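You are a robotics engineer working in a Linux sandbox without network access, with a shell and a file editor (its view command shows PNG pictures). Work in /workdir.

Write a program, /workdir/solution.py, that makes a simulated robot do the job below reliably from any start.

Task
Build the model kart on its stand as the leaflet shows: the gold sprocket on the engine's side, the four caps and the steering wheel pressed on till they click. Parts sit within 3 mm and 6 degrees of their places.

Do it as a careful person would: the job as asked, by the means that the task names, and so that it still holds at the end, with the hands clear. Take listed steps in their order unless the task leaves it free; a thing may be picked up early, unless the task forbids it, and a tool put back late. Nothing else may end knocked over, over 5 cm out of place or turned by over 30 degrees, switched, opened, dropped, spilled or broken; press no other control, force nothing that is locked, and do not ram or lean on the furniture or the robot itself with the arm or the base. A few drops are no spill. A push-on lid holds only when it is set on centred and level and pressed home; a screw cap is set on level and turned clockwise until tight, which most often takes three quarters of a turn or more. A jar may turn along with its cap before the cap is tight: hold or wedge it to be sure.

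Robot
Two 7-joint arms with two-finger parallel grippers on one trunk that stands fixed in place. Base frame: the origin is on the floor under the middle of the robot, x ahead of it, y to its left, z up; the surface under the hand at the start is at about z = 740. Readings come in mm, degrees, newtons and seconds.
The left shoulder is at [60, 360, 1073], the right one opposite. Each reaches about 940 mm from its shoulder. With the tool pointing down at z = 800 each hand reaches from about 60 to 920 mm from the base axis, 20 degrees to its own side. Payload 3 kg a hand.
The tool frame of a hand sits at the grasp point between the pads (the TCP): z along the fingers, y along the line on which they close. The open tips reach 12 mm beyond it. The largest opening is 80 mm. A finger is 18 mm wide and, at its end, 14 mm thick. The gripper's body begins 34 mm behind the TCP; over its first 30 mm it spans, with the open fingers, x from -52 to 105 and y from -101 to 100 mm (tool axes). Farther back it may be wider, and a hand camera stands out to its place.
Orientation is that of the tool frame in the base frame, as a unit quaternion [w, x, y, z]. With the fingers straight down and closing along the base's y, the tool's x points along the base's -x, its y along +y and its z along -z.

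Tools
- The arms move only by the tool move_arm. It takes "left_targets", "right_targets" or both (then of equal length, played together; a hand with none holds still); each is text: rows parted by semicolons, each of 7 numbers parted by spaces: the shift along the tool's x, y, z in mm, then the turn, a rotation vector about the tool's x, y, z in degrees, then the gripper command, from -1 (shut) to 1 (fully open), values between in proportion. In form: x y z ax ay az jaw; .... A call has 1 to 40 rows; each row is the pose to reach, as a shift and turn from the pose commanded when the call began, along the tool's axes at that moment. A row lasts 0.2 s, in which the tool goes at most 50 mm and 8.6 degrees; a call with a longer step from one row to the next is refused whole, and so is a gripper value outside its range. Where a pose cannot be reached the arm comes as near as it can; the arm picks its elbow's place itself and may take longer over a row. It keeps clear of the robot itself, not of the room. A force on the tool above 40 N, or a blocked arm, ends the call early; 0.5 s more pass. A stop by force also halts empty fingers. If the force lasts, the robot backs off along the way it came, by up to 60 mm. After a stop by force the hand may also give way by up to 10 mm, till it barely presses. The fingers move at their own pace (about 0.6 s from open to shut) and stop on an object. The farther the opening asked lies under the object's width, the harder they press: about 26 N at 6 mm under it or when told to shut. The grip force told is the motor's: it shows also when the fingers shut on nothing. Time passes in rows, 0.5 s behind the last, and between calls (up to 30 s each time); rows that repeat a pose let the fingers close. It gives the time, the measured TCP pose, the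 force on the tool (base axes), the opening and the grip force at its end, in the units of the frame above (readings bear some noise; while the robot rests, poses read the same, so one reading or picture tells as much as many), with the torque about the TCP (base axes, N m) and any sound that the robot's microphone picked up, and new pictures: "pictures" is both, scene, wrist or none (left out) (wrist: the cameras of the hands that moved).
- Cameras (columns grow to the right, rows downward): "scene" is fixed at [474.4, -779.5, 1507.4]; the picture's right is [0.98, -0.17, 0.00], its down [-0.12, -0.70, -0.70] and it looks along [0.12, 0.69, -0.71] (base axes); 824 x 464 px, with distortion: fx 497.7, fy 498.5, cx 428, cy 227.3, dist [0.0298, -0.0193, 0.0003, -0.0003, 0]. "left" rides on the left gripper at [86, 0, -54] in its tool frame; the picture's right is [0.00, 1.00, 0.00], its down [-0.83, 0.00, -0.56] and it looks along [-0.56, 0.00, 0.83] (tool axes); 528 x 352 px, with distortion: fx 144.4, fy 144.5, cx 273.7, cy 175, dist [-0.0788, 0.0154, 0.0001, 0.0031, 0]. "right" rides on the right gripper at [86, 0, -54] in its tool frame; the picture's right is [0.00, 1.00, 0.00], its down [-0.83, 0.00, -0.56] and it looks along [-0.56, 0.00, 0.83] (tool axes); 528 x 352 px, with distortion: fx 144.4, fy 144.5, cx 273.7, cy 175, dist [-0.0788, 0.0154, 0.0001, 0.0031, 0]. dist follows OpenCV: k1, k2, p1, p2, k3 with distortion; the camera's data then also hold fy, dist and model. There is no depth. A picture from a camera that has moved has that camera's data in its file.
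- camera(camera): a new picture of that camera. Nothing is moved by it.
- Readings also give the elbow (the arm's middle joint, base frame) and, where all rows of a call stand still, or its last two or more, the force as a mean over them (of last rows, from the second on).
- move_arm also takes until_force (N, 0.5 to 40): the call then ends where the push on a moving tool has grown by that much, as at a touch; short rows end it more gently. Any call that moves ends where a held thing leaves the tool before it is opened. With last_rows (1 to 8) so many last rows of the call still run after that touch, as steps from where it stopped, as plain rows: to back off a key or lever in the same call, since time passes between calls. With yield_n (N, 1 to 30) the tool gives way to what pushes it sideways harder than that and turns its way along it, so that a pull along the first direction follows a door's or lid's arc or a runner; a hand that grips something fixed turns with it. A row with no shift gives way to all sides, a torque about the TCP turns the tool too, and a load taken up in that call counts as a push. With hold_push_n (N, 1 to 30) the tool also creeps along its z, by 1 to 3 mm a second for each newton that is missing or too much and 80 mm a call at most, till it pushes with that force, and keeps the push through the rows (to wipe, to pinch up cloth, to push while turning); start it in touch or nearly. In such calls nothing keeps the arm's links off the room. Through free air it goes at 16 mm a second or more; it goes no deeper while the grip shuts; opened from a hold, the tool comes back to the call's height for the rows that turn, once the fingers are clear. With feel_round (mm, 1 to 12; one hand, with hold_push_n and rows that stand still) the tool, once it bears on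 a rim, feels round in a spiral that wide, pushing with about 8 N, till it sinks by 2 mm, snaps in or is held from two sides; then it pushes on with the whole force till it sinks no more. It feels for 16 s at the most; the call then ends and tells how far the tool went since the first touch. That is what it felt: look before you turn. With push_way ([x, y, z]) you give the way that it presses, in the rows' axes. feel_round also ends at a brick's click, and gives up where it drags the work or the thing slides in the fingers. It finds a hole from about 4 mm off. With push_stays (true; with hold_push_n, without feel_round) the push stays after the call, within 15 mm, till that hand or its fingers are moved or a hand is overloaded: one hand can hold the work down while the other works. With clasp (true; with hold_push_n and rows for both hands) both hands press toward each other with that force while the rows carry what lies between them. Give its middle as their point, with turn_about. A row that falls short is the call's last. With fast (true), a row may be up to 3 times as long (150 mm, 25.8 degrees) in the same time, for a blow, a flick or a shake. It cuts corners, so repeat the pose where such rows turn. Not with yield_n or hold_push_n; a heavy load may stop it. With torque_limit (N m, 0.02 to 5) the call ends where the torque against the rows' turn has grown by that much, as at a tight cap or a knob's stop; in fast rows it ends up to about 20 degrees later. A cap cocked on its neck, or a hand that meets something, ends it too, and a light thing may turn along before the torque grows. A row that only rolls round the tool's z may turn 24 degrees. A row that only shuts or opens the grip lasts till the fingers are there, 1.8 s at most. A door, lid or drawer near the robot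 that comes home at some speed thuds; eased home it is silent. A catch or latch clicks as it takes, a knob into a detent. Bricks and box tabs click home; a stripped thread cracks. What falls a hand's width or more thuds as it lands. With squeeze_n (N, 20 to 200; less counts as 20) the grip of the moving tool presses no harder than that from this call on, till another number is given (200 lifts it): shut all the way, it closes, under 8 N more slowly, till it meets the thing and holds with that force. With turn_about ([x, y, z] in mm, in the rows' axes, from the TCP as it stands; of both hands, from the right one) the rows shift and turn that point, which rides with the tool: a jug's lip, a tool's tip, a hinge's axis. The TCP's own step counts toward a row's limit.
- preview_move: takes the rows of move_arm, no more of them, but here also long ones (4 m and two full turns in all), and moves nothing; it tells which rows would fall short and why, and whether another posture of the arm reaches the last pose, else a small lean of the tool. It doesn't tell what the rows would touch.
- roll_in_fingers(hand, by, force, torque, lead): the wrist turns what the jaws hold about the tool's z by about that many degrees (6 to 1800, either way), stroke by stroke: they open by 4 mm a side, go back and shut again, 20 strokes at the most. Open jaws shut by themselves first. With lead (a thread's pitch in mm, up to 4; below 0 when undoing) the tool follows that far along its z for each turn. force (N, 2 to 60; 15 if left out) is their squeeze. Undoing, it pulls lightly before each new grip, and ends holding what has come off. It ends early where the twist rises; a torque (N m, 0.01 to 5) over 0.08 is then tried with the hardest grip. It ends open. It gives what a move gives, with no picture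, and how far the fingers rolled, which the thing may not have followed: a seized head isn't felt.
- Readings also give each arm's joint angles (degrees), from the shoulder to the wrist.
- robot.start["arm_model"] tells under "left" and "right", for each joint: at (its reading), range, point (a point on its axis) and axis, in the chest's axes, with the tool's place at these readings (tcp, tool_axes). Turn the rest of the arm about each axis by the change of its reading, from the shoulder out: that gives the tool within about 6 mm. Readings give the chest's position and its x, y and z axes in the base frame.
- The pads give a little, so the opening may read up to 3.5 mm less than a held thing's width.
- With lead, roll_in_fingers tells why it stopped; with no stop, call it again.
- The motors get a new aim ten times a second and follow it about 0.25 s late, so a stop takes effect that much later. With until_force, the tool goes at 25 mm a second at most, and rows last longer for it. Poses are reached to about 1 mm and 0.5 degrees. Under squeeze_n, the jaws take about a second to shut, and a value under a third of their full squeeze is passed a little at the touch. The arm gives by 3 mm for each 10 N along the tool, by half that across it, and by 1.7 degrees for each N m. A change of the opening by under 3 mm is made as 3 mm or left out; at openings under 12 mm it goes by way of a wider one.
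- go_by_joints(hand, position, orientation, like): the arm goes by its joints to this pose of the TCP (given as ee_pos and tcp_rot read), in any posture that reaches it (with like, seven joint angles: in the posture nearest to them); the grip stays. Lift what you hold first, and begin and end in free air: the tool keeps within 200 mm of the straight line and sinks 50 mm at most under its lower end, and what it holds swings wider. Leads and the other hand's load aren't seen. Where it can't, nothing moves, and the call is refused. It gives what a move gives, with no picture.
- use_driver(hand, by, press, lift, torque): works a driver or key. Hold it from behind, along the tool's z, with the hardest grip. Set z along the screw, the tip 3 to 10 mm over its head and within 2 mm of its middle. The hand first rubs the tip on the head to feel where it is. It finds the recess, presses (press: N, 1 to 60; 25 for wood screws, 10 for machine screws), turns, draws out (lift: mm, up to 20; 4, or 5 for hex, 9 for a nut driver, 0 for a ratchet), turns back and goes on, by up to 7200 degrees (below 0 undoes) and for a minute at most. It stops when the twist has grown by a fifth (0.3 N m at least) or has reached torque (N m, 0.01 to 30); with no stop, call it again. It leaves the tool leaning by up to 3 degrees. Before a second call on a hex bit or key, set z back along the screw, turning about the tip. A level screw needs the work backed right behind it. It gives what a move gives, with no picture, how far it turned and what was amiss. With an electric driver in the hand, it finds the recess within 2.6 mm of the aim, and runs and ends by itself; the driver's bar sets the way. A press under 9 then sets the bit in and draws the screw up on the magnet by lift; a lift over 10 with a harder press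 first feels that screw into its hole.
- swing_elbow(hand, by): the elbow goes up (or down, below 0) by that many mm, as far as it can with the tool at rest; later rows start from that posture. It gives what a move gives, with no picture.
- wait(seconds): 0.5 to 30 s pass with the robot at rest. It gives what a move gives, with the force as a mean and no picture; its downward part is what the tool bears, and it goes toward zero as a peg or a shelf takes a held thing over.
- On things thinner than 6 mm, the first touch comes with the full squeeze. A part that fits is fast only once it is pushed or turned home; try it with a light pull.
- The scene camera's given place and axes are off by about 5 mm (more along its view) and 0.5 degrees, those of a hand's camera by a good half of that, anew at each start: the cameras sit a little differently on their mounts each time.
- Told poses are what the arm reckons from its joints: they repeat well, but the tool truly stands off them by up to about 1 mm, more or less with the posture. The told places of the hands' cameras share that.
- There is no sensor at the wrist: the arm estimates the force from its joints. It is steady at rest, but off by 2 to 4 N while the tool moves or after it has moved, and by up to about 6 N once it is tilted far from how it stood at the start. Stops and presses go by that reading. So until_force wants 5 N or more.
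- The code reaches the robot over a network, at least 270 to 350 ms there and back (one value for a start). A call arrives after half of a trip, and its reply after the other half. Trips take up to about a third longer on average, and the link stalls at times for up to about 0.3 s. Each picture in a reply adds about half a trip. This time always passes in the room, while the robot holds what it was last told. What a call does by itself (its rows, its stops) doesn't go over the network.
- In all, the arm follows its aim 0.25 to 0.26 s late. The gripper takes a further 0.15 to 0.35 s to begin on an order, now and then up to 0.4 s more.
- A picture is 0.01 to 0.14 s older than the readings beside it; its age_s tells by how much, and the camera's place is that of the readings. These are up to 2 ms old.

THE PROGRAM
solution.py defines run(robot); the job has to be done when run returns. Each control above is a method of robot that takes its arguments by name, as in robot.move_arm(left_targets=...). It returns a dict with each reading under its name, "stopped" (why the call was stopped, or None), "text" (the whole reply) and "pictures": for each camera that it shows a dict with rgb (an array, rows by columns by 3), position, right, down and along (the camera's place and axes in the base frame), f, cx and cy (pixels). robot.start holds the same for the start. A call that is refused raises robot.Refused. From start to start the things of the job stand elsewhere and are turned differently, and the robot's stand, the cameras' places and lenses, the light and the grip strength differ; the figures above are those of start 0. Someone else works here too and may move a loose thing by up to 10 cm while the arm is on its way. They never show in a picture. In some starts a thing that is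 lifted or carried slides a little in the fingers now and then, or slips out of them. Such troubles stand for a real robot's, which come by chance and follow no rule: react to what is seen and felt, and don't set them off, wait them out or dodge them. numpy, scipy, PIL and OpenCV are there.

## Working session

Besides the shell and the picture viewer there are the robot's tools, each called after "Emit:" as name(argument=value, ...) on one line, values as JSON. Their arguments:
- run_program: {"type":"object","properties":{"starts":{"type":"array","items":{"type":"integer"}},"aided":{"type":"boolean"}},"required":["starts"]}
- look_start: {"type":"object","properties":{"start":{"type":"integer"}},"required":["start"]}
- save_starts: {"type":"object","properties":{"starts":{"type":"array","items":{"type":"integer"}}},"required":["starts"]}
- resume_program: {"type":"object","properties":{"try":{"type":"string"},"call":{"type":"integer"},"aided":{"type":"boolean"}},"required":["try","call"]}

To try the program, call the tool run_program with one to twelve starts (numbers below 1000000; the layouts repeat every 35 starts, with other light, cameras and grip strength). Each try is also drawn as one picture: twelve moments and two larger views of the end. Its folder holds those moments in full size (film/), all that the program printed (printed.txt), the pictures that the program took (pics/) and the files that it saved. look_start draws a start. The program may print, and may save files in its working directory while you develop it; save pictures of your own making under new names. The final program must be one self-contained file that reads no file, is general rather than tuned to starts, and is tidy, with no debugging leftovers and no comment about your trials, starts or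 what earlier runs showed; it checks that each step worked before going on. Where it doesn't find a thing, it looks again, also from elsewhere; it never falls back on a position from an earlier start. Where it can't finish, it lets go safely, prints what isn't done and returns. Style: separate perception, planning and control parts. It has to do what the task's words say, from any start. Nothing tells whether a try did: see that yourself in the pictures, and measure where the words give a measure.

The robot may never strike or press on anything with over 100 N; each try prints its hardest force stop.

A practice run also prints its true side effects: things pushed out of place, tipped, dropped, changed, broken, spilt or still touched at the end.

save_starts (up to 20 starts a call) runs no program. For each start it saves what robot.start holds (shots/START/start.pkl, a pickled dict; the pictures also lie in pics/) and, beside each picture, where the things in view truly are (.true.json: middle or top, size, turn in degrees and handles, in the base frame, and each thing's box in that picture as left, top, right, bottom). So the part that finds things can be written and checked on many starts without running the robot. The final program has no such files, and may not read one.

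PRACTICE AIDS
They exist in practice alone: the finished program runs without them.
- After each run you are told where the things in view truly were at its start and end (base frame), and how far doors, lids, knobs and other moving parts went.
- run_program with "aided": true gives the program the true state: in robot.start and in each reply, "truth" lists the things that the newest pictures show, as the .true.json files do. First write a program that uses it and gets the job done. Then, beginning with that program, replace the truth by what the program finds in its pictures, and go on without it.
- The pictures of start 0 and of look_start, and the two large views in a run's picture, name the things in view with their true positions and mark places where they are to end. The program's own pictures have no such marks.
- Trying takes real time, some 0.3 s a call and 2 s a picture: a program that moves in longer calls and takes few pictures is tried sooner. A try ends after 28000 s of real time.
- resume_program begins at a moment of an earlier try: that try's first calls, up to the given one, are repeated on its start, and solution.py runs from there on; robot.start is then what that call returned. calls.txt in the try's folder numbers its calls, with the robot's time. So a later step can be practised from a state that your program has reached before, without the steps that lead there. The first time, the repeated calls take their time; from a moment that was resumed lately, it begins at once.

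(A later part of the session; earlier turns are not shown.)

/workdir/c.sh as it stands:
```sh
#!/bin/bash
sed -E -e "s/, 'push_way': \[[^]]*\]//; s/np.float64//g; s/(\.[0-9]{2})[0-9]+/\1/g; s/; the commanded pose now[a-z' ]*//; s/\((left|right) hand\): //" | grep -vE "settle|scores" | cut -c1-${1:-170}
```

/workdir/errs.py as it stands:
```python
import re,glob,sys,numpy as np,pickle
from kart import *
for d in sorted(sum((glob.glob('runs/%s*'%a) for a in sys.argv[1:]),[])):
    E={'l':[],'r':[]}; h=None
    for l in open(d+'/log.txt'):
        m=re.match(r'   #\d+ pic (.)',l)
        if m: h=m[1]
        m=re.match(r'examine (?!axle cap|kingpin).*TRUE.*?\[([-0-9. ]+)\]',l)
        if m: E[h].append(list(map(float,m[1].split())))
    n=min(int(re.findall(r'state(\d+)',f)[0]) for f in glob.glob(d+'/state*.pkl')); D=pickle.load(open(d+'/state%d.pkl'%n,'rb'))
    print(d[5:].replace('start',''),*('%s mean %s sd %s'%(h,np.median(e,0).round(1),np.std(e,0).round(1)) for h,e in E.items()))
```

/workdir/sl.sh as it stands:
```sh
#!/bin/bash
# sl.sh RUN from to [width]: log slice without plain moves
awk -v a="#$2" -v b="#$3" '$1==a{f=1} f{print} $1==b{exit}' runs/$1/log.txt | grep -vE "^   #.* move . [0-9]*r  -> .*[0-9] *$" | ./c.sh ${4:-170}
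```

Emit:
run_program(starts=[197,198,168,169,170,171,172,173,174], aided=true)

```text
start 197: the program ran to its end; ended at 1188 s after 589 calls; force stops 0; side effects: none; picture: runs/035_start197/film.png
truly, at the start (base frame, mm): kart rear axle middle [693.0, 285.0, 770.0], turned -90.0 degrees; kart front wheel middle [768.0, -131.0, 768.0], turned 73.0 degrees; side pod middle [506.0, 168.0, 761.0], turned -90.0 degrees; kart front wheel middle [706.0, -146.0, 768.0], turned -154.0 degrees; side pod middle [506.0, -8.0, 761.0], turned -90.0 degrees; kart seat middle [807.0, 133.0, 779.0], turned 19.0 degrees; kart engine middle [729.0, 397.0, 772.0], turned -41.0 degrees; kart radiator middle [517.0, 409.0, 775.0], turned 104.0 degrees; kart silencer middle [628.0, 432.0, 766.0], turned 115.0 degrees; steering column middle [667.0, -266.0, 776.0], turned 150.0 degrees; kart fuel tank middle [624.0, -249.0, 766.0], turned -95.0 degrees; number panel middle [621.0, -185.0, 777.0], turned 0.0 degrees; nose cone middle [659.0, -378.0, 752.0], turned -143.0 degrees; kart rear bumper middle [773.0, 532.0, 749.0], turned -84.0 degrees; axle cap middle [471.0, 343.0, 753.0], turned -20.0 degrees; kingpin cap middle [748.0, -235.0, 756.0], turned 77.0 degrees
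truly, at the end (base frame, mm): kart rear axle middle [646.0, 165.0, 781.0], turned -90.0 degrees; kart front wheel middle [584.0, 4.0, 779.0], turned 90.0 degrees; side pod middle [572.0, 87.0, 779.0], turned 90.0 degrees; kart front wheel middle [707.0, 3.0, 779.0], turned -90.0 degrees; side pod middle [719.0, 86.0, 779.0], turned -90.0 degrees; kart seat middle [646.0, 120.0, 797.0], turned -90.0 degrees; kart engine middle [606.0, 119.0, 790.0], turned -90.0 degrees; kart radiator middle [687.0, 118.0, 793.0], turned -90.0 degrees; kart silencer middle [646.0, 194.0, 784.0], turned -90.0 degrees; steering column middle [646.0, 63.0, 794.0], turned -90.0 degrees; kart fuel tank middle [646.0, 31.0, 784.0], turned -90.0 degrees; number panel middle [646.0, -3.0, 795.0], turned -90.0 degrees; nose cone middle [646.0, -41.0, 779.0], turned -90.0 degrees; kart rear bumper middle [646.0, 218.0, 782.0], turned -90.0 degrees; axle cap middle [600.0, 165.0, 792.0], turned -90.0 degrees; kingpin cap middle [694.0, 4.0, 793.0], turned -103.0 degrees
The kart is built.

start 198: the program ran to its end; ended at 1051 s after 526 calls; force stops 0; side effects: none; picture: runs/035_start198/film.png
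truly, at the start (base frame, mm): kart rear axle middle [593.0, 285.0, 770.0], turned -90.0 degrees; kart front wheel middle [678.0, -151.0, 768.0], turned -75.0 degrees; side pod middle [406.0, 168.0, 761.0], turned -90.0 degrees; kart front wheel middle [575.0, -139.0, 768.0], turned -81.0 degrees; side pod middle [406.0, -8.0, 761.0], turned -90.0 degrees; kart seat middle [661.0, 377.0, 779.0], turned -90.0 degrees; kart engine middle [606.0, 385.0, 772.0], turned -66.0 degrees; kart radiator middle [425.0, 544.0, 753.0], turned -166.0 degrees; kart silencer middle [431.0, 441.0, 766.0], turned -150.0 degrees; steering column middle [597.0, -285.0, 776.0], turned 52.0 degrees; kart fuel tank middle [539.0, -188.0, 766.0], turned 73.0 degrees; number panel middle [493.0, -242.0, 777.0], turned 177.0 degrees; nose cone middle [550.0, -367.0, 752.0], turned -107.0 degrees; kart rear bumper middle [692.0, 446.0, 764.0], turned 94.0 degrees; axle cap middle [363.0, 263.0, 747.0], turned 105.0 degrees; kingpin cap middle [686.0, -233.0, 756.0], turned -128.0 degrees
truly, at the end (base frame, mm): kart rear axle middle [545.0, 165.0, 781.0], turned -90.0 degrees; kart front wheel middle [607.0, 4.0, 779.0], turned -90.0 degrees; side pod middle [472.0, 87.0, 779.0], turned 90.0 degrees; kart front wheel middle [483.0, 4.0, 779.0], turned 89.0 degrees; side pod middle [619.0, 87.0, 779.0], turned -90.0 degrees; kart seat middle [546.0, 119.0, 797.0], turned -90.0 degrees; kart engine middle [505.0, 119.0, 790.0], turned -92.0 degrees; kart radiator middle [586.0, 118.0, 793.0], turned -90.0 degrees; kart silencer middle [546.0, 193.0, 784.0], turned -90.0 degrees; steering column middle [545.0, 64.0, 794.0], turned -90.0 degrees; kart fuel tank middle [545.0, 31.0,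 784.0], turned 89.0 degrees; number panel middle [545.0, -3.0, 795.0], turned -91.0 degrees; nose cone middle [544.0, -41.0, 779.0], turned -90.0 degrees; kart rear bumper middle [546.0, 218.0, 782.0], turned 90.0 degrees; axle cap middle [591.0, 165.0, 792.0], turned -90.0 degrees; kingpin cap middle [593.0, 4.0, 793.0], turned -160.0 degrees
The kart is built.

start 168: the program ran to its end; ended at 1086 s after 530 calls; force stops 0; side effects: none; picture: runs/035_start168/film.png
truly, at the start (base frame, mm): kart rear axle middle [693.0, 285.0, 770.0], turned -90.0 degrees; kart front wheel middle [773.0, -94.0, 768.0], turned 72.0 degrees; side pod middle [506.0, 168.0, 761.0], turned -90.0 degrees; kart front wheel middle [786.0, -1.0, 768.0], turned 122.0 degrees; side pod middle [505.0, -8.0, 761.0], turned -90.0 degrees; kart seat middle [761.0, 377.0, 779.0], turned -90.0 degrees; kart engine middle [683.0, 373.0, 772.0], turned -90.0 degrees; kart radiator middle [555.0, 401.0, 775.0], turned -59.0 degrees; kart silencer middle [482.0, 340.0, 766.0], turned -2.0 degrees; steering column middle [704.0, -191.0, 776.0], turned -42.0 degrees; kart fuel tank middle [750.0, -173.0, 766.0], turned 123.0 degrees; number panel middle [613.0, -189.0, 777.0], turned -165.0 degrees; nose cone middle [685.0, -362.0, 751.0], turned -88.0 degrees; kart rear bumper middle [684.0, 488.0, 764.0], turned -106.0 degrees; axle cap middle [468.0, 423.0, 752.0], turned 6.0 degrees; kingpin cap middle [637.0, -249.0, 756.0], turned -162.0 degrees
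truly, at the end (base frame, mm): kart rear axle middle [645.0, 164.0, 781.0], turned -90.0 degrees; kart front wheel middle [706.0, 4.0, 779.0], turned -90.0 degrees; side pod middle [571.0, 86.0, 779.0], turned 90.0 degrees; kart front wheel middle [583.0, 3.0, 779.0], turned 90.0 degrees; side pod middle [719.0, 86.0, 779.0], turned -90.0 degrees; kart seat middle [645.0, 119.0, 797.0], turned -90.0 degrees; kart engine middle [605.0, 118.0, 790.0], turned -89.0 degrees; kart radiator middle [686.0, 117.0, 793.0], turned 90.0 degrees; kart silencer middle [645.0, 193.0, 784.0], turned -90.0 degrees; steering column middle [644.0, 63.0, 794.0], turned -90.0 degrees; kart fuel tank middle [644.0, 31.0, 784.0], turned -90.0 degrees; number panel middle [645.0, -4.0, 795.0], turned -90.0 degrees; nose cone middle [644.0, -41.0, 779.0], turned -90.0 degrees; kart rear bumper middle [645.0, 217.0, 782.0], turned 90.0 degrees; axle cap middle [599.0, 164.0, 792.0], turned -90.0 degrees; kingpin cap middle [597.0, 3.0, 793.0], turned 138.0 degrees
The kart is built.

start 169: the program ran to its end; ended at 1084 s after 528 calls; force stops 0; side effects: none; picture: runs/035_start169/film.png
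truly, at the start (base frame, mm): kart rear axle middle [643.0, 185.0, 770.0], turned -90.0 degrees; kart front wheel middle [700.0, -235.0, 769.0], turned -90.0 degrees; side pod middle [412.0, -11.0, 751.0], turned 92.0 degrees; kart front wheel middle [626.0, -252.0, 768.0], turned -30.0 degrees; side pod middle [559.0, -334.0, 761.0], turned -150.0 degrees; kart seat middle [807.0, 57.0, 764.0], turned -175.0 degrees; kart engine middle [600.0, 316.0, 772.0], turned -84.0 degrees; kart radiator middle [431.0, 393.0, 775.0], turned -166.0 degrees; kart silencer middle [535.0, 365.0, 766.0], turned -97.0 degrees; steering column middle [635.0, -315.0, 776.0], turned -90.0 degrees; kart fuel tank middle [736.0, -163.0, 766.0], turned 115.0 degrees; number panel middle [674.0, -185.0, 777.0], turned -153.0 degrees; nose cone middle [538.0, -464.0, 757.0], turned -139.0 degrees; kart rear bumper middle [688.0, 386.0, 764.0], turned -95.0 degrees; axle cap middle [526.0, 250.0, 756.0], turned -88.0 degrees; kingpin cap middle [706.0, -276.0, 756.0], turned 148.0 degrees
truly, at the end (base frame, mm): kart rear axle middle [596.0, 64.0, 781.0], turned -90.0 degrees; kart front wheel middle [533.0, -97.0, 779.0], turned 90.0 degrees; side pod middle [522.0, -13.0, 779.0], turned 90.0 degrees; kart front wheel middle [657.0, -97.0, 779.0], turned -90.0 degrees; side pod middle [668.0, -13.0, 779.0], turned -90.0 degrees; kart seat middle [595.0, 19.0, 797.0], turned -89.0 degrees; kart engine middle [555.0, 18.0, 790.0], turned -90.0 degrees; kart radiator middle [636.0, 17.0, 793.0], turned 90.0 degrees; kart silencer middle [595.0, 93.0, 784.0], turned 89.0 degrees; steering column middle [595.0, -37.0, 794.0], turned -90.0 degrees; kart fuel tank middle [595.0, -69.0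, 784.0], turned -91.0 degrees; number panel middle [595.0, -103.0, 795.0], turned -90.0 degrees; nose cone middle [595.0, -141.0, 779.0], turned -90.0 degrees; kart rear bumper middle [595.0, 117.0, 782.0], turned -90.0 degrees; axle cap middle [641.0, 64.0, 792.0], turned 90.0 degrees; kingpin cap middle [643.0, -97.0, 793.0], turned -14.0 degrees
The kart is built.

start 170: the program ran to its end; ended at 1161 s after 553 calls; force stops 0; side effects: none; picture: runs/035_start170/film.png
truly, at the start (base frame, mm): kart rear axle middle [793.0, 285.0, 770.0], turned -90.0 degrees; kart front wheel middle [718.0, -228.0, 768.0], turned 43.0 degrees; side pod middle [606.0, 168.0, 761.0], turned -90.0 degrees; kart front wheel middle [763.0, -135.0, 769.0], turned -90.0 degrees; side pod middle [606.0, -8.0, 761.0], turned -90.0 degrees; kart seat middle [902.0, 195.0, 779.0], turned -136.0 degrees; kart engine middle [744.0, 386.0, 772.0], turned -57.0 degrees; kart radiator middle [675.0, 345.0, 775.0], turned -144.0 degrees; kart silencer middle [600.0, 371.0, 766.0], turned -111.0 degrees; steering column middle [808.0, -189.0, 776.0], turned -92.0 degrees; kart fuel tank middle [877.0, -231.0, 766.0], turned -52.0 degrees; number panel middle [850.0, -82.0, 777.0], turned 45.0 degrees; nose cone middle [789.0, -388.0, 751.0], turned 92.0 degrees; kart rear bumper middle [802.0, 516.0, 761.0], turned -45.0 degrees; axle cap middle [702.0, 510.0, 753.0], turned 59.0 degrees; kingpin cap middle [837.0, -150.0, 756.0], turned -174.0 degrees
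truly, at the end (base frame, mm): kart rear axle middle [743.0, 165.0, 781.0], turned -90.0 degrees; kart front wheel middle [805.0, 3.0, 779.0], turned -89.0 degrees; side pod middle [670.0, 87.0, 779.0], turned 90.0 degrees; kart front wheel middle [682.0, 4.0, 779.0], turned 90.0 degrees; side pod middle [817.0, 87.0, 779.0], turned -90.0 degrees; kart seat middle [744.0, 120.0, 797.0], turned -90.0 degrees; kart engine middle [703.0, 118.0, 790.0], turned -91.0 degrees; kart radiator middle [784.0, 117.0, 793.0], turned 90.0 degrees; kart silencer middle [743.0, 194.0, 784.0], turned 90.0 degrees; steering column middle [744.0, 63.0, 794.0], turned -90.0 degrees; kart fuel tank middle [743.0, 31.0, 784.0], turned -89.0 degrees; number panel middle [743.0, -3.0, 795.0], turned -90.0 degrees; nose cone middle [743.0, -41.0, 779.0], turned -90.0 degrees; kart rear bumper middle [743.0, 218.0, 782.0], turned -90.0 degrees; axle cap middle [697.0, 165.0, 792.0], turned -90.0 degrees; kingpin cap middle [695.0, 4.0, 793.0], turned 70.0 degrees
The kart is built.

start 171: the program ran to its end; ended at 991 s after 511 calls; force stops 0; side effects: none; picture: runs/035_start171/film.png
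truly, at the start (base frame, mm): kart rear axle middle [643.0, 235.0, 770.0], turned -90.0 degrees; kart front wheel middle [693.0, -148.0, 768.0], turned -177.0 degrees; side pod middle [456.0, 118.0, 761.0], turned -90.0 degrees; kart front wheel middle [613.0, -185.0, 769.0], turned -90.0 degrees; side pod middle [455.0, -58.0, 761.0], turned -90.0 degrees; kart seat middle [711.0, 327.0, 779.0], turned -90.0 degrees; kart engine middle [633.0, 323.0, 772.0], turned -90.0 degrees; kart radiator middle [557.0, 409.0, 775.0], turned 137.0 degrees; kart silencer middle [412.0, 238.0, 756.0], turned 15.0 degrees; steering column middle [595.0, -229.0, 776.0], turned -178.0 degrees; kart fuel tank middle [736.0, -248.0, 766.0], turned 7.0 degrees; number panel middle [576.0, -280.0, 777.0], turned 11.0 degrees; nose cone middle [616.0, -390.0, 761.0], turned -151.0 degrees; kart rear bumper middle [696.0, 468.0, 761.0], turned 143.0 degrees; axle cap middle [424.0, 380.0, 754.0], turned 18.0 degrees; kingpin cap middle [634.0, -138.0, 756.0], turned 43.0 degrees
truly, at the end (base frame, mm): kart rear axle middle [595.0, 115.0, 781.0], turned -90.0 degrees; kart front wheel middle [533.0, -46.0, 779.0], turned 90.0 degrees; side pod middle [522.0, 37.0, 779.0], turned 89.0 degrees; kart front wheel middle [656.0, -47.0, 779.0], turned -90.0 degrees; side pod middle [669.0, 37.0, 779.0], turned -90.0 degrees; kart seat middle [595.0, 69.0, 797.0], turned -90.0 degrees; kart engine middle [556.0, 69.0, 790.0], turned -90.0 degrees; kart radiator middle [636.0, 68.0, 793.0], turned 90.0 degrees; kart silencer middle [596.0, 144.0, 784.0], turned -91.0 degrees; steering column middle [595.0, 14.0, 794.0], turned -90.0 degrees; kart fuel tank middle [595.0, -19.0, 784.0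], turned 90.0 degrees; number panel middle [595.0, -53.0, 795.0], turned -90.0 degrees; nose cone middle [594.0, -91.0, 779.0], turned -90.0 degrees; kart rear bumper middle [596.0, 168.0, 782.0], turned 90.0 degrees; axle cap middle [550.0, 115.0, 792.0], turned 90.0 degrees; kingpin cap middle [643.0, -46.0, 793.0], turned 44.0 degrees
The kart is built.

start 172: the program ran to its end; ended at 1073 s after 509 calls; force stops 0; side effects: none; picture: runs/035_start172/film.png
truly, at the start (base frame, mm): kart rear axle middle [743.0, 135.0, 770.0], turned -90.0 degrees; kart front wheel middle [813.0, -210.0, 768.0], turned 67.0 degrees; side pod middle [556.0, 18.0, 761.0], turned -90.0 degrees; kart front wheel middle [713.0, -285.0, 769.0], turned -90.0 degrees; side pod middle [555.0, -158.0, 761.0], turned -90.0 degrees; kart seat middle [900.0, 215.0, 769.0], turned 175.0 degrees; kart engine middle [766.0, 224.0, 772.0], turned 176.0 degrees; kart radiator middle [580.0, 224.0, 775.0], turned -35.0 degrees; kart silencer middle [502.0, 236.0, 748.0], turned -41.0 degrees; steering column middle [733.0, -335.0, 776.0], turned 139.0 degrees; kart fuel tank middle [794.0, -376.0, 766.0], turned -102.0 degrees; number panel middle [643.0, -335.0, 777.0], turned -6.0 degrees; nose cone middle [625.0, -437.0, 761.0], turned 106.0 degrees; kart rear bumper middle [722.0, 338.0, 764.0], turned 55.0 degrees; axle cap middle [569.0, 322.0, 756.0], turned 132.0 degrees; kingpin cap middle [762.0, -183.0, 756.0], turned -161.0 degrees
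truly, at the end (base frame, mm): kart rear axle middle [695.0, 14.0, 781.0], turned -90.0 degrees; kart front wheel middle [757.0, -147.0, 779.0], turned -90.0 degrees; side pod middle [622.0, -63.0, 779.0], turned 90.0 degrees; kart front wheel middle [633.0, -147.0, 779.0], turned 90.0 degrees; side pod middle [768.0, -64.0, 779.0], turned -90.0 degrees; kart seat middle [695.0, -30.0, 797.0], turned -90.0 degrees; kart engine middle [655.0, -32.0, 790.0], turned -90.0 degrees; kart radiator middle [736.0, -33.0, 793.0], turned 90.0 degrees; kart silencer middle [695.0, 43.0, 784.0], turned -90.0 degrees; steering column middle [695.0, -87.0, 794.0], turned -90.0 degrees; kart fuel tank middle [695.0, -119.0, 784.0], turned 90.0 degrees; number panel middle [695.0, -154.0, 795.0], turned -90.0 degrees; nose cone middle [695.0, -191.0, 779.0], turned -90.0 degrees; kart rear bumper middle [695.0, 68.0, 782.0], turned -90.0 degrees; axle cap middle [741.0, 14.0, 792.0], turned 91.0 degrees; kingpin cap middle [647.0, -147.0, 793.0], turned 80.0 degrees
The kart is built.

start 173: the program ran to its end; ended at 1277 s after 606 calls; force stops 0; side effects: none; picture: runs/035_start173/film.png
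truly, at the start (base frame, mm): kart rear axle middle [918.0, 123.0, 760.0], turned 1.0 degrees; kart front wheel middle [816.0, -118.0, 768.0], turned 94.0 degrees; side pod middle [556.0, 118.0, 761.0], turned -90.0 degrees; kart front wheel middle [713.0, -185.0, 769.0], turned -90.0 degrees; side pod middle [555.0, -58.0, 761.0], turned -90.0 degrees; kart seat middle [813.0, 306.0, 779.0], turned -168.0 degrees; kart engine middle [738.0, 297.0, 772.0], turned 116.0 degrees; kart radiator middle [514.0, 219.0, 765.0], turned 75.0 degrees; kart silencer middle [709.0, 476.0, 748.0], turned 67.0 degrees; steering column middle [714.0, -241.0, 776.0], turned 68.0 degrees; kart fuel tank middle [799.0, -276.0, 766.0], turned 13.0 degrees; number panel middle [681.0, -300.0, 777.0], turned -56.0 degrees; nose cone middle [665.0, -418.0, 752.0], turned -70.0 degrees; kart rear bumper middle [745.0, 415.0, 764.0], turned -90.0 degrees; axle cap middle [768.0, 466.0, 747.0], turned -165.0 degrees; kingpin cap middle [793.0, -216.0, 756.0], turned 179.0 degrees
truly, at the end (base frame, mm): kart rear axle middle [696.0, 115.0, 781.0], turned 90.0 degrees; kart front wheel middle [634.0, -46.0, 779.0], turned 90.0 degrees; side pod middle [623.0, 37.0, 779.0], turned 90.0 degrees; kart front wheel middle [757.0, -46.0, 779.0], turned -90.0 degrees; side pod middle [769.0, 37.0, 779.0], turned -90.0 degrees; kart seat middle [696.0, 70.0, 797.0], turned -90.0 degrees; kart engine middle [656.0, 69.0, 790.0], turned -89.0 degrees; kart radiator middle [736.0, 68.0, 793.0], turned -90.0 degrees; kart silencer middle [696.0, 144.0, 784.0], turned -90.0 degrees; steering column middle [696.0, 14.0, 794.0], turned -90.0 degrees; kart fuel tank middle [695.0, -19.0, 784.0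], turned 90.0 degrees; number panel middle [696.0, -52.0, 795.0], turned -90.0 degrees; nose cone middle [696.0, -91.0, 779.0], turned -90.0 degrees; kart rear bumper middle [696.0, 168.0, 782.0], turned 90.0 degrees; axle cap middle [650.0, 115.0, 792.0], turned 90.0 degrees; kingpin cap middle [648.0, -46.0, 793.0], turned -89.0 degrees
The kart is built.

start 174: the program ran to its end; ended at 1020 s after 510 calls; force stops 0; side effects: none; picture: runs/035_start174/film.png
truly, at the start (base frame, mm): kart rear axle middle [879.0, 324.0, 766.0], turned -75.0 degrees; kart front wheel middle [833.0, -148.0, 768.0], turned 159.0 degrees; side pod middle [556.0, 118.0, 761.0], turned -90.0 degrees; kart front wheel middle [819.0, -208.0, 768.0], turned 80.0 degrees; side pod middle [555.0, -58.0, 761.0], turned -90.0 degrees; kart seat middle [913.0, 89.0, 764.0], turned -164.0 degrees; kart engine middle [722.0, 294.0, 772.0], turned -19.0 degrees; kart radiator middle [742.0, 238.0, 775.0], turned 137.0 degrees; kart silencer middle [639.0, 356.0, 766.0], turned 147.0 degrees; steering column middle [696.0, -234.0, 776.0], turned -117.0 degrees; kart fuel tank middle [750.0, -132.0, 766.0], turned 104.0 degrees; number panel middle [655.0, -264.0, 777.0], turned -90.0 degrees; nose cone middle [671.0, -371.0, 761.0], turned 15.0 degrees; kart rear bumper middle [831.0, 467.0, 754.0], turned 74.0 degrees; axle cap middle [597.0, 428.0, 756.0], turned -158.0 degrees; kingpin cap middle [601.0, -306.0, 756.0], turned -128.0 degrees
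truly, at the end (base frame, mm): kart rear axle middle [696.0, 116.0, 781.0], turned -90.0 degrees; kart front wheel middle [634.0, -46.0, 779.0], turned 90.0 degrees; side pod middle [622.0, 37.0, 779.0], turned 90.0 degrees; kart front wheel middle [757.0, -46.0, 779.0], turned -90.0 degrees; side pod middle [769.0, 37.0, 779.0], turned -90.0 degrees; kart seat middle [695.0, 70.0, 797.0], turned -90.0 degrees; kart engine middle [656.0, 69.0, 790.0], turned -89.0 degrees; kart radiator middle [737.0, 68.0, 793.0], turned 90.0 degrees; kart silencer middle [696.0, 144.0, 784.0], turned -89.0 degrees; steering column middle [695.0, 14.0, 794.0], turned -91.0 degrees; kart fuel tank middle [695.0, -19.0, 784.0], turned 90.0 degrees; number panel middle [696.0, -52.0, 795.0], turned -91.0 degrees; nose cone middle [696.0, -90.0, 779.0], turned -90.0 degrees; kart rear bumper middle [695.0, 168.0, 782.0], turned -90.0 degrees; axle cap middle [742.0, 115.0, 792.0], turned -90.0 degrees; kingpin cap middle [648.0, -46.0, 793.0], turned 155.0 degrees
The kart is built.
```

```bash
cd /workdir && export OMP_NUM_THREADS=1 OPENBLAS_NUM_THREADS=1; python errs.py 035; python endpics.py 035; for d in runs/035*; do echo $d snaps $(grep -o "snap" $d/log.txt | wc -l) pops $(grep -o "'pop" $d/log.txt | wc -l) slips $(grep -c "^SLIP" $d/log.txt) leant $(grep -c leant $d/log.txt) gofail $(grep -c "go failed" $d/log.txt) pickfail $(grep -c "pick failed" $d/log.txt); done; cat endpics.py
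```

```text
035_168 l mean [ 0.5 -0.6  0. ] sd [0.3 0.3 1.1] r mean [-0.8  0.   0.2] sd [0.3 0.4 0.3]
035_169 l mean [-0.4  0.4  0.3] sd [0.4 0.3 1.2] r mean [0.  0.6 1. ] sd [0.3 0.4 0.4]
035_170 l mean [ 0.9 -0.1  0.4] sd [0.4 0.6 1.1] r mean [0.  0.3 1.3] sd [0.6 0.4 0.5]
035_171 l mean [ 0.1 -0.4  0.5] sd [0.3 0.4 1.2] r mean [-0.3 -0.2  1.5] sd [0.4 0.3 0.7]
035_172 l mean [-0.2 -0.3 -0.4] sd [0.4 0.4 1.2] r mean [-1.3  0.3  0.3] sd [0.4 0.2 0.5]
035_173 l mean [ 0.4 -0.1  0.2] sd [0.5 0.4 1.2] r mean [-0.2  0.1  1.2] sd [0.2 0.2 0.5]
035_174 l mean [-0.2  0.2 -0.2] sd [0.5 0.3 1. ] r mean [0.3 0.5 1.1] sd [0.2 0.2 0.4]
035_197 l mean [ 0.  -0.3  0.6] sd [0.5 0.2 1.4] r mean [-1.4  0.4  0.7] sd [0.4 0.2 0.4]
035_198 l mean [-1.   0.2  0.1] sd [0.3 0.9 1. ] r mean [0.4 0.1 0.4] sd [0.3 0.4 0.3]
gold pixels [engine side, radiator side] 168:[557   0] 169:[194   0] 170:[647   0] 171:[353   0] 172:[496   0] 173:[765   0] 174:[498   0] 197:[350   0] 198:[469   0]
runs/035_start168 snaps 5 pops 0 slips 1 leant 0 gofail 0 pickfail 0
runs/035_start169 snaps 5 pops 0 slips 0 leant 0 gofail 0 pickfail 0
runs/035_start170 snaps 5 pops 0 slips 0 leant 0 gofail 0 pickfail 1
runs/035_start171 snaps 5 pops 0 slips 0 leant 0 gofail 0 pickfail 0
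runs/035_start172 snaps 5 pops 0 slips 0 leant 0 gofail 0 pickfail 0
runs/035_start173 snaps 5 pops 0 slips 3 leant 0 gofail 1 pickfail 0
runs/035_start174 snaps 5 pops 0 slips 0 leant 0 gofail 0 pickfail 0
runs/035_start197 snaps 5 pops 0 slips 1 leant 0 gofail 0 pickfail 0
runs/035_start198 snaps 5 pops 0 slips 0 leant 0 gofail 1 pickfail 0
# python endpics.py PREFIX : per run, the last picture that best shows the rear axle (engine side is at the left of each row of numbers)
import glob,sys,cv2,numpy as np,json,pickle
from kart import *
from devlib import virt
T=pickle.load(open('v/chassis_by_layout.pkl','rb')); ims=[]; out=[]
for d in sorted(sum((glob.glob('runs/%s*'%a) for a in sys.argv[1:]),[])):
    s=int(d.split('start')[1]); C=T[s%35]; rows=[]
    for f in sorted(glob.glob(d+'/pics/*.json'),key=lambda g:int(g.split('/')[-1].split('_')[0]))[-12:]:
        c=json.load(open(f)); c['rgb']=cv2.imread(f[:-4]+'png')[...,::-1].copy(); r,g,b=c['rgb'].astype(float).transpose(2,0,1)+1; gold=(r>g)&(r<1.5*g)&(g>1.9*b)&(r>60); n=[]
        for side in (-1,1):
            loc=carry(inverse(camera_pose(c)),C+[side*28,81,18]); x,y=Lens(c).project(loc).astype(int); k=int(12*c['f']/max(loc[2],50))
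            n.append(int(gold[max(y-k,0):y+k,max(x-k,0):x+k].sum()) if 0<x<528 and 0<y<272 and loc[2]>0 else 0)
        rows.append((max(n),n,c))
    _,n,c=max(rows,key=lambda r:r[0]); out.append('%d:%s'%(s,np.sum([r[1] for r in rows],0)))
    im=virt(c,C+[0,50,20],100,260,1.3,.75)[0]; cv2.putText(im,str(s),(2,14),0,.5,(255,255,255),2); ims.append(im)
print('gold pixels [engine side, radiator side]',*out); n=min(5,len(ims))
while len(ims)%n: ims.append(0*ims[0])
cv2.imwrite('v/a.png',np.vstack([np.hstack(ims[i:i+n]) for i in range(0,len(ims),n)]))
```

View /workdir/v/a.png

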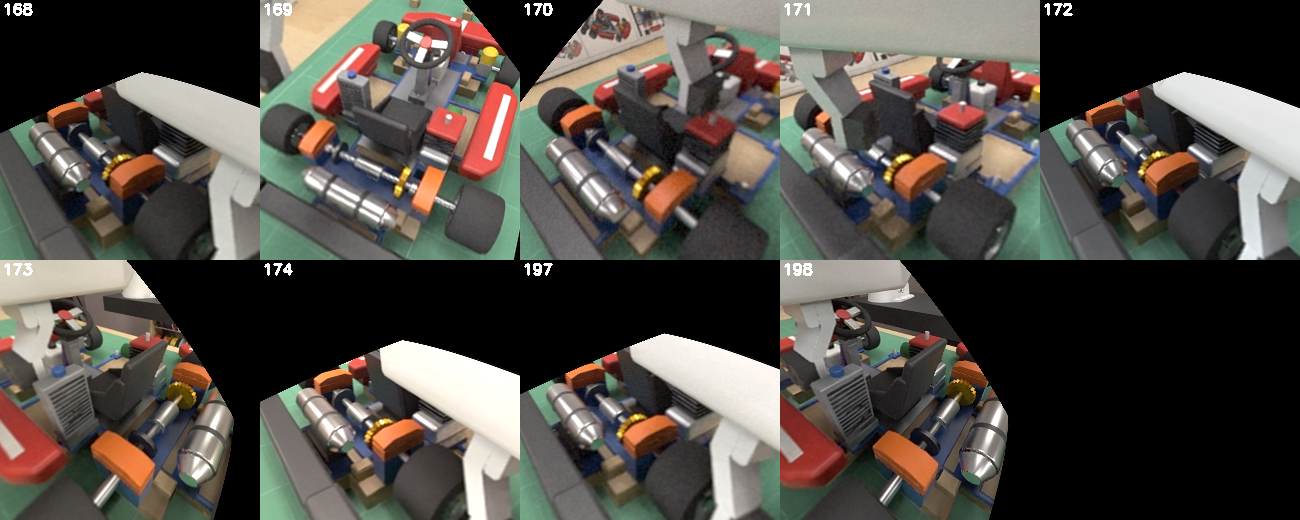

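View /workdir/runs/035_start173/film.png

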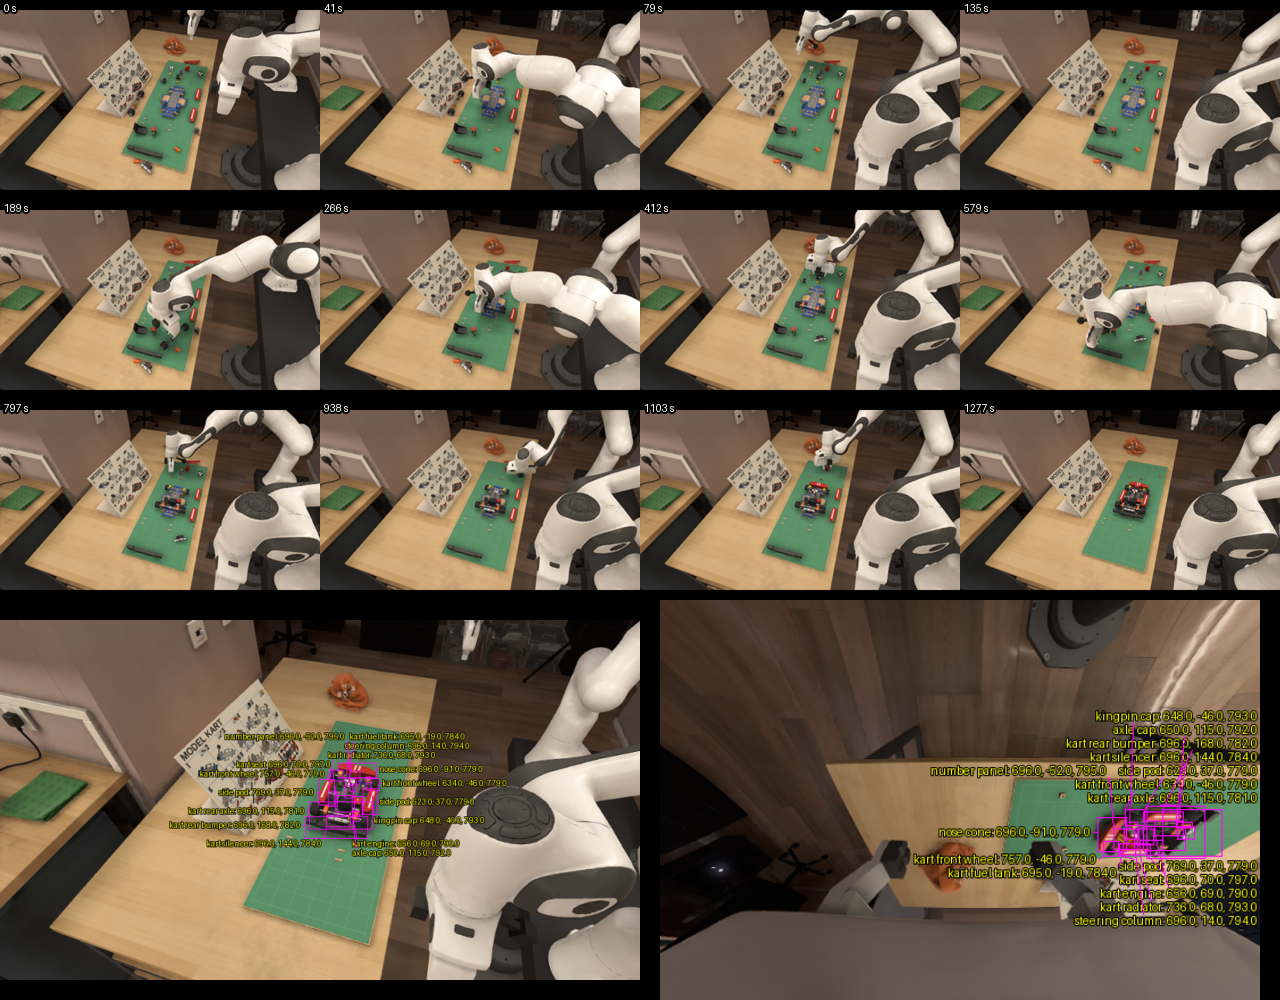

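```bash
cd /workdir && cat src/10_geometry.py | head -60; echo ......; cat src/25_parts.py | head -101
```

```text
"""Builds the model kart on its stand with two arms and their hand cameras.

Parts of this file: geometry, the kit (shapes and places), perception, planning, control.
Lengths are in mm, angles in degrees and poses are 4 x 4 matrices.
"""
import collections
import contextlib
import copy
import enum
import functools
import itertools

import cv2
import numpy as np
from scipy import ndimage
from scipy.spatial import ConvexHull, cKDTree
from scipy.spatial.distance import cdist
from scipy.spatial.transform import Rotation

# ======================================================================================
# Geometry
# ======================================================================================

UP = np.array([0.0, 0.0, 1.0])


def unit(v):
    v = np.asarray(v, float)
    return v / np.maximum(np.linalg.norm(v, axis=-1, keepdims=True), 1e-12)


def dot(a, b):
    return np.einsum("...i,...i->...", a, b)


def frame(origin=(0, 0, 0), axes=None):
    pose = np.eye(4)
    pose[:3, 3] = origin
    if axes is not None:
        pose[:3, :3] = axes
    return pose


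def shift(x=0.0, y=0.0, z=0.0):
    return frame((x, y, z))


def turn(x=0.0, y=0.0, z=0.0):
    """The pose turned by a rotation vector."""
    return frame(axes=Rotation.from_rotvec([x, y, z], degrees=True).as_matrix())


def turns_about(vectors, pivots=(0, 0, 0), shifts=0.0):
    """A stack of poses, each turned by a rotation vector about a pivot and then shifted."""
    poses = np.tile(np.eye(4), (len(vectors), 1, 1))
    poses[:, :3, :3] = Rotation.from_rotvec(vectors, degrees=True).as_matrix()
    pivots = np.broadcast_to(pivots, (len(vectors), 3))
    poses[:, :3, 3] = pivots - np.einsum("nij,nj->ni", poses[:, :3, :3], pivots) + shifts
    return poses

......
class Kind:
    """A kind of part: its shape, its places on the chassis and the turns that leave it the same.

    holds: for each axis along which the jaws may close, the spots for the pads' middle (None: anywhere).
    makeshifts: further grips, as (tool pose, width), that only serve to move the part.
    depth: how far above its place it begins to go on. sits_on: the kind that has to be there before it.
    raised: how high its holder lifts it. lean: the turn about y from which it is best taken.
    flats: the turns about that leaning axis which bring flat sides between the pads.
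    lookalike: a turn that leaves it looking nearly the same. holes: the mouths that tell it from its lookalike.
    filling: further pieces for the fingers to keep out of. plain: the score that it has at least where it sits.
    """

    def __init__(self, name, pieces, places, symmetries=(), holds=None, makeshifts=(), clicks=False, depth=7.3,
                 sits_on=None, raised=0.0, lean=0.0, flats=(0,), lookalike=None, holes=(), filling=(), plain=0.35):
        self.name, self.pieces, self.places = name, pieces, places
        self.symmetries = np.array([np.eye(4), *symmetries])
        self.holds, self.makeshifts = holds or dict.fromkeys("xyz"), makeshifts
        self.clicks, self.depth, self.sits_on = clicks, depth, sits_on
        self.raised, self.lean, self.flats, self.filling = raised, lean, flats, filling
        self.lookalike, self.holes, self.plain = lookalike, holes, plain

    def shape(self):
        shape = Shape(self.pieces)
        shape.solid = Shape([*self.pieces, *self.filling]) if self.filling else shape
        return shape

    def nearest_twin(self, pose, other):
        """Among the poses that look like this one, the one that is turned least from the other."""
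        twins = pose @ self.symmetries
        return twins[np.argmax(np.einsum("nij,ij->n", twins[:, :3, :3], other[:3, :3]))]

    def gap(self, pose, other):
        return gap_between(self.nearest_twin(pose, other), other, self.shape.centre)

    def back_to_front(self, pose, point):
        """The pose turned half round about the part's upright axis through a point of it; none if that looks the same."""
        turned = pose @ turns_about([180 * UP], point)
        return turned if self.gap(turned[0], pose)[1] > 90 else []

    def long_way(self):
        """The axis of a part that is too long to be gripped by its ends and has a foot; else None."""
        size = self.shape.high - self.shape.low
        return np.eye(3)[np.argmax(size)] if size.max() > 80 and len(self.symmetries) <= 2 else None

    def as_gripped(self, in_hand, opening):
        """The part's pose in a hand, or its lookalike if the opening of the fingers speaks for that."""
        poses = [in_hand] if self.lookalike is None or self.holes else [in_hand, in_hand @ self.lookalike]
        widths = [np.ptp(carry(pose, self.shape.corners)[:, 1]) for pose in poses]
        return poses[np.argmin(np.abs(np.array(widths) - opening - 0.6))]


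def all_round(frames, spots, width):
    """Grips from all sides that close along the y axis of each frame, with the pads' middle at each spot."""
    return [(laid @ shift(*spot) @ turn(y=lean) @ shift(z=-PAD_MIDDLE), width)
            for laid in frames for spot in spots for lean in range(0, 360, 10)]


PAD_MIDDLE, HALF_TURN = 3.4, [turn(z=180)]
AXLE = Kind("rear axle", rear_axle(), [shift(-81, 0, 13)], [turn(y=angle) for angle in range(3, 360, 3)],
            depth=12.5, holds={"x": [(0, 0, 0)]}, makeshifts=[(shift(0, y, 17.5) @ turn(y=180), 28.4) for y in (-80.3, 80.3)])
AXLE_CAP = Kind("axle cap", axle_cap(), [shift(-81, 46, 17.2), shift(-81, -46, 17.2)], HALF_TURN,
                clicks=True, sits_on=AXLE)
WHEEL = Kind("front wheel", front_wheel(), [shift(80, 48, 3.9), shift(80, -48, 3.9) @ turn(z=180)],
             [shift(z=14) @ turn(y=180)], depth=21, plain=0.7,
             lookalike=shift(z=7) @ turn(y=90) @ shift(z=-7), holes=[shift(z=14), turn(y=180)],
             holds={"x": [(0, 0, z) for z in (2, 5, 7, 9, 12)] + [(0, 24.3, 7)], "y": None, "z": [(0, 0, 7), (0, 24.3, 7)]})
KINGPIN_CAP = Kind("kingpin cap", kingpin_cap(), [shift(80, 48, 18), shift(80, -48, 18)],
                   [turn(z=angle) for angle in range(3, 360, 3)], clicks=True, sits_on=WHEEL,
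                   holds={"x": [(0, 0, z) for z in (0, 3, 6, 9, 10.5, 12)], "z": [(x, 0, 6) for x in (0, 3, 6)]},
                   makeshifts=all_round([np.eye(4)], [(x, 0, z) for x in (3.5, 6.5) for z in (0, 5, 10)] + [(0, 0, -3)], 15.0))
SEAT = Kind("seat", seat(), [shift(-31, 0)], filling=seat_sides(), plain=0.7,
            makeshifts=[(shift(-33.5, y, 55.8) @ turn(y=-12.7) @ shift(z=-depth) @ turn(x=lean + 180) @ turn(z=90), 5.0)
                        for y in (-10, -5, 0, 5, 10) for depth in (-1, 1, 3) for lean in range(-70, 71, 7)])
RADIATOR = Kind("radiator", radiator(), [shift(-34, 41)], HALF_TURN)
ENGINE = Kind("engine", engine(), [shift(-40, -40)])
TANK = Kind("fuel tank", fuel_tank(), [shift(53, 0)], HALF_TURN, lookalike=turn(z=90))
SILENCER = Kind("silencer", silencer(), [shift(-110, 0)], HALF_TURN,
                holds={"x": [(0, y, z) for y in (-21, 0, 21) for z in (23.7, 28.5)], "y": None, "z": None})
COLUMN = Kind("steering column", steering_column(), [shift(20, 0)], plain=0.62)
STEERING_WHEEL = Kind("steering wheel", steering_wheel(), [shift(16, 0, 45.5)], clicks=True, sits_on=COLUMN,
                      raised=10, holds={"y": [(-2.5, 0, 17.2)]}, lean=-27.8, flats=(-12, 12),
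                      makeshifts=all_round([STEERING_FACE @ turn(z=angle) for angle in range(0, 180, 15)], [(0, 0, 0)], 42.3)
                      + all_round([np.eye(4), turn(z=90)], [(0, 0, z) for z in (-3, 0, 3)], 11.8))
NOSE = Kind("nose cone", nose_cone(), [shift(119, 0)], plain=0.7)
PANEL = Kind("number panel", number_panel(), [shift(88, 0)])
BUMPER = Kind("rear bumper", rear_bumper(), [shift(-134, 0)], HALF_TURN, plain=0.7)
POD = Kind("side pod", side_pod(), [shift(-3, 70), shift(-3, -70) @ turn(z=180)], plain=0.7)
BUILD_ORDER = [AXLE, AXLE_CAP, WHEEL, KINGPIN_CAP, SEAT, RADIATOR, ENGINE, TANK, SILENCER,
               COLUMN, STEERING_WHEEL, NOSE, PANEL, BUMPER, POD]
SEARCH_ORDER = [AXLE, BUMPER, NOSE, POD, PANEL, SEAT, ENGINE, TANK, WHEEL, STEERING_WHEEL,
                COLUMN, SILENCER, RADIATOR, KINGPIN_CAP, AXLE_CAP]

CHASSIS = Kind("chassis", chassis() + stand(), [])
LEAFLET = Kind("leaflet", leaflet(), [])
HOLDERS, FINGER, PALM = Shape(holders() + pedals()), Shape(finger()), Shape(palm(), skin_step=5)
BOARD_MIDDLE, BOARD_HALF = np.array([4.0, 0.0]), np.array([420.0, 165.0])
DECK_OVER_MAT, MAT_OVER_TABLE, TABLE_GUESS = 17.0, 10.0, 740.0
```

```bash
cd /workdir && cat ev.sh; ./ev.sh 035 150 12 | grep -vE "elbow|fueltank inspect|missing \[\]|make way\? [a-z ]*[0-4]\.[0-9]$" | head -70
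```

```text
#!/bin/bash
# ./ev.sh RUNPREFIX : events of interest
for d in runs/$1*; do
  echo "== $d snaps $(grep -c "snap'" $d/log.txt) plans $(grep -c '^plan' $d/log.txt) $(grep '^END' $d/log.txt)"
  awk '/^   #/{n=$1} /^=====/{k=$2$3} /^(SLIP|fell|hindered|make room|make way|elbow|pick failed|go failed|replanning|hand over|Traceback|plan .* None$|examine .* None$)|inspect.* False|40 N|thud|blocked|pop|missing \[./{print n,k,$0} /^plan [a-z ]* \(.[a-z]*., False/{print n,k,"regrasp",$0}' $d/log.txt | sed -E 's/ survey .* missing/ missing/; s/regrasp plan [a-z ]*\(.([lr])[a-z]*., False, ([TF])[a-z]*, ([0-9.]*).*/regrasp \1 \2 \3/; s/ at [-0-9. ]*yaw.*//; s/ +#[0-9]+ t[0-9]+ move//; s/->.*(40 N|thud|blocked).*/\1/' | ./c.sh ${2:-100} | head -${3:-14}
done
== runs/035_start168 snaps 5 plans 21 END real 731 cpu 104
#117 axlecap regrasp l F 2.7
#322 fueltank SLIP
#322 fueltank fell
== runs/035_start169 snaps 5 plans 20 END real 756 cpu 106
#71 rearaxle examine rear axle None
#234 seat regrasp l F 3.3
== runs/035_start170 snaps 5 plans 20 END real 764 cpu 105
#66 rearaxle make way? seat 7.4
#227 kingpincap pick failed 14.7 15.07
#415 nosecone make way? number panel None
== runs/035_start171 snaps 5 plans 20 END real 682 cpu 99
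#118 axlecap regrasp l F 3.4
== runs/035_start172 snaps 5 plans 20 END real 755 cpu 102
#314 silencer regrasp l F 10.7
== runs/035_start173 snaps 5 plans 24 END real 855 cpu 146
#72 rearaxle regrasp l F 5.6
#136 axlecap plan axle cap None
#136 axlecap make room silencer
#275 seat SLIP
#276 seat SLIP
== runs/035_start174 snaps 5 plans 20 END real 696 cpu 99
#228 seat regrasp l F 5.7
== runs/035_start197 snaps 5 plans 23 END real 817 cpu 131
#116 axlecap regrasp l F 2.9
#296 engine SLIP
#296 engine fell
#467 rearbumper regrasp l F 6.2
== runs/035_start198 snaps 5 plans 20 END real 696 cpu 102
#386 nosecone regrasp r F 8.1
#514 sidepod go failed right (473.84, 30.00) [ 120.1   31.4 -143.   146.8   21.    61.   -37.7]
```

```bash
cd /workdir && grep -E "^(survey|examine rear axle)" runs/035_start169/log.txt | cut -c1-220; grep -E "#(6[5-9]|7[0-9]|8[0-5]) " runs/035_start169/log.txt | cut -c1-70 | head -24; ./sl.sh 035_start170 220 232 190 | grep -v settle; sed -n '/===== nose/,/^plan nose/p' runs/035_start170/log.txt | grep -vE "^   " | cut -c1-170
```

```text
survey [595.4 -16.5 766.3 | -0.0 0.1 -90.0] [('nose cone', 1.27, 13), ('seat', 1.36, 77)] missing []
examine rear axle None
examine rear axle (0.82, array([77. ,  0.1]), 'at 566.5 180.6 768.5 yaw -90 tilt 0 TRUE  axle [0.5 0.4 1.5] yaw -90.0 tilt 0')
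examine rear axle (1.29, array([0.2, 0.3]), 'at 566.7 180.6 768.3 yaw -90 tilt 0 TRUE  axle [0.3 0.4 1.7] yaw -90.0 tilt 0')
   #65 t97 move r 5r  -> [659.2, -468.5, 889.0] F[0.4, 0.4, 0.0] w80.0
   #66 pic r
   #67 t129 move r 26r  -> [430.1, -499.1, 1049.8] F[1.7, 0.8, -0.1] w
   #68 t136 move l 26r  -> [609.5, 245.7, 837.6] F[0.0, 0.9, 0.4] w80.
   #69 pic l
   #70 t138 move l 4r  -> [608.0, 124.9, 838.0] F[-0.9, -0.2, -1.3] w8
   #71 pic l
   #72 t147 move l 26r  -> [678.4, 125.5, 838.3] F[-0.8, 0.3, -0.7] w8
   #73 pic l
   #74 t149 move l 4r  -> [678.3, 244.1, 839.1] F[-1.2, 0.1, -0.6] w80
   #75 pic l
   #76 t158 move l 26r  -> [531.4, 240.0, 839.3] F[1.3, 0.4, -1.1] w80
   #77 pic l
   #78 t161 move l 4r  -> [530.3, 121.1, 838.2] F[-0.9, 1.6, -0.1] w80
   #79 pic l
   #80 t164 move l 4r  -> [566.6, 181.6, 797.5] F[1.0, -0.6, -0.9] w26
   #81 pic l
   #82 t167 move l 8r {'until_force': 7.0} -> [566.1, 180.4, 771.3] F[
   #83 t169 move l 1r  -> [566.6, 180.7, 771.4] F[1.0, 0.0, 1.2] w11.7
   #84 t171 move l 6r {'until_force': 14.0} -> [565.9, 181.1, 787.7] F
   #85 t172 move l 2r  -> [567.5, 180.8, 811.7] F[-1.2, -0.1, -3.5] w1
   #220 pic r
   #222 pic r
examine kingpin cap (1.59, array([0.5, 1.2]), 'at 836.8 -150.2 755.4 yaw -157 tilt 0 TRUE n cap [0.2 0.2 0.6] yaw -174.0 tilt 0')
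plan kingpin cap ('right', True, False, 2.7, 15.07, 29.07, 26.07, '[836.6 -151.0 764.5 | -100.7 133.8 13.3]', '[0.0 -0.9 15.3 | -119.3 119.3 15.7]')
   #224 pic r
confirm [0.3 0.1 -0.4 | -0.1 -0.2 0.0] 0.47 [0.2 0.1 -0.3 | 0.0 -0.0 -0.0] 0.61 at 837.1 -150.2 755.0 yaw -16 tilt 0 TRUE n cap [-0.1  0.2  1. ] yaw -174.0 tilt 0
   #225 t471 move r 8r {'until_force': 7.0} -> [837.5, -150.7, 764.4] F[-1.4, 0.0, 1.3] w29.4  
reach True [-0.2 -0.6 -0.3 | -0.2 0.3 0.1]
grip 14.7 15.07
   #227 t475 move r 6r {'until_force': 14.0} -> [834.3, -149.8, 764.4] F[-5.5, 0.1, 3.1] w14.7 row 5 TOUCH
pick failed 14.7 15.07
   #231 pic r
===== nose cone
make way? number panel None
examine number panel (1.18, array([2.1, 0.2]), 'at 847.7 -82.6 776.0 yaw 46 tilt 0 TRUE panel [-0.7 -0.4  1. ] yaw 45.0 tilt 0')
confirm [0.5 -0.1 -1.0 | -0.0 -0.1 -0.3] 0.9 [0.1 -0.1 -0.6 | 0.0 -0.1 -0.6] 0.74 at 847.8 -82.7 775.4 yaw 45 tilt 0 TRUE panel [-0.8 -0.3  1.6] yaw 45.0 tilt 0
reach True [0.1 0.1 0.4 | 0.0 0.4 -0.1]
grip 27.6 27.803546391085547
in hand [-0.2 0.1 0.1 | 0.2 -0.6 -0.1] 1.06 at 847.8 -82.4 815.3 yaw 45 tilt 1 TRUE panel [-0.8 -0.6  1.7] yaw 45.0 tilt 0
examine nose cone (1.41, array([0.5, 0.1]), 'at 788.3 -389.0 750.6 yaw 92 tilt 0 TRUE  cone [0.7 1.  0.4] yaw 92.0 tilt 0')
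plan nose cone ('right', True, False, 3.5, 32.30282294768767, 46.30282294768767, 39.30282294768767, '[824.7 -387.9 763.9 | 2.4 -172.4 0.1]', '[5.7 -36.4 25.0 | -123.4 -12
```

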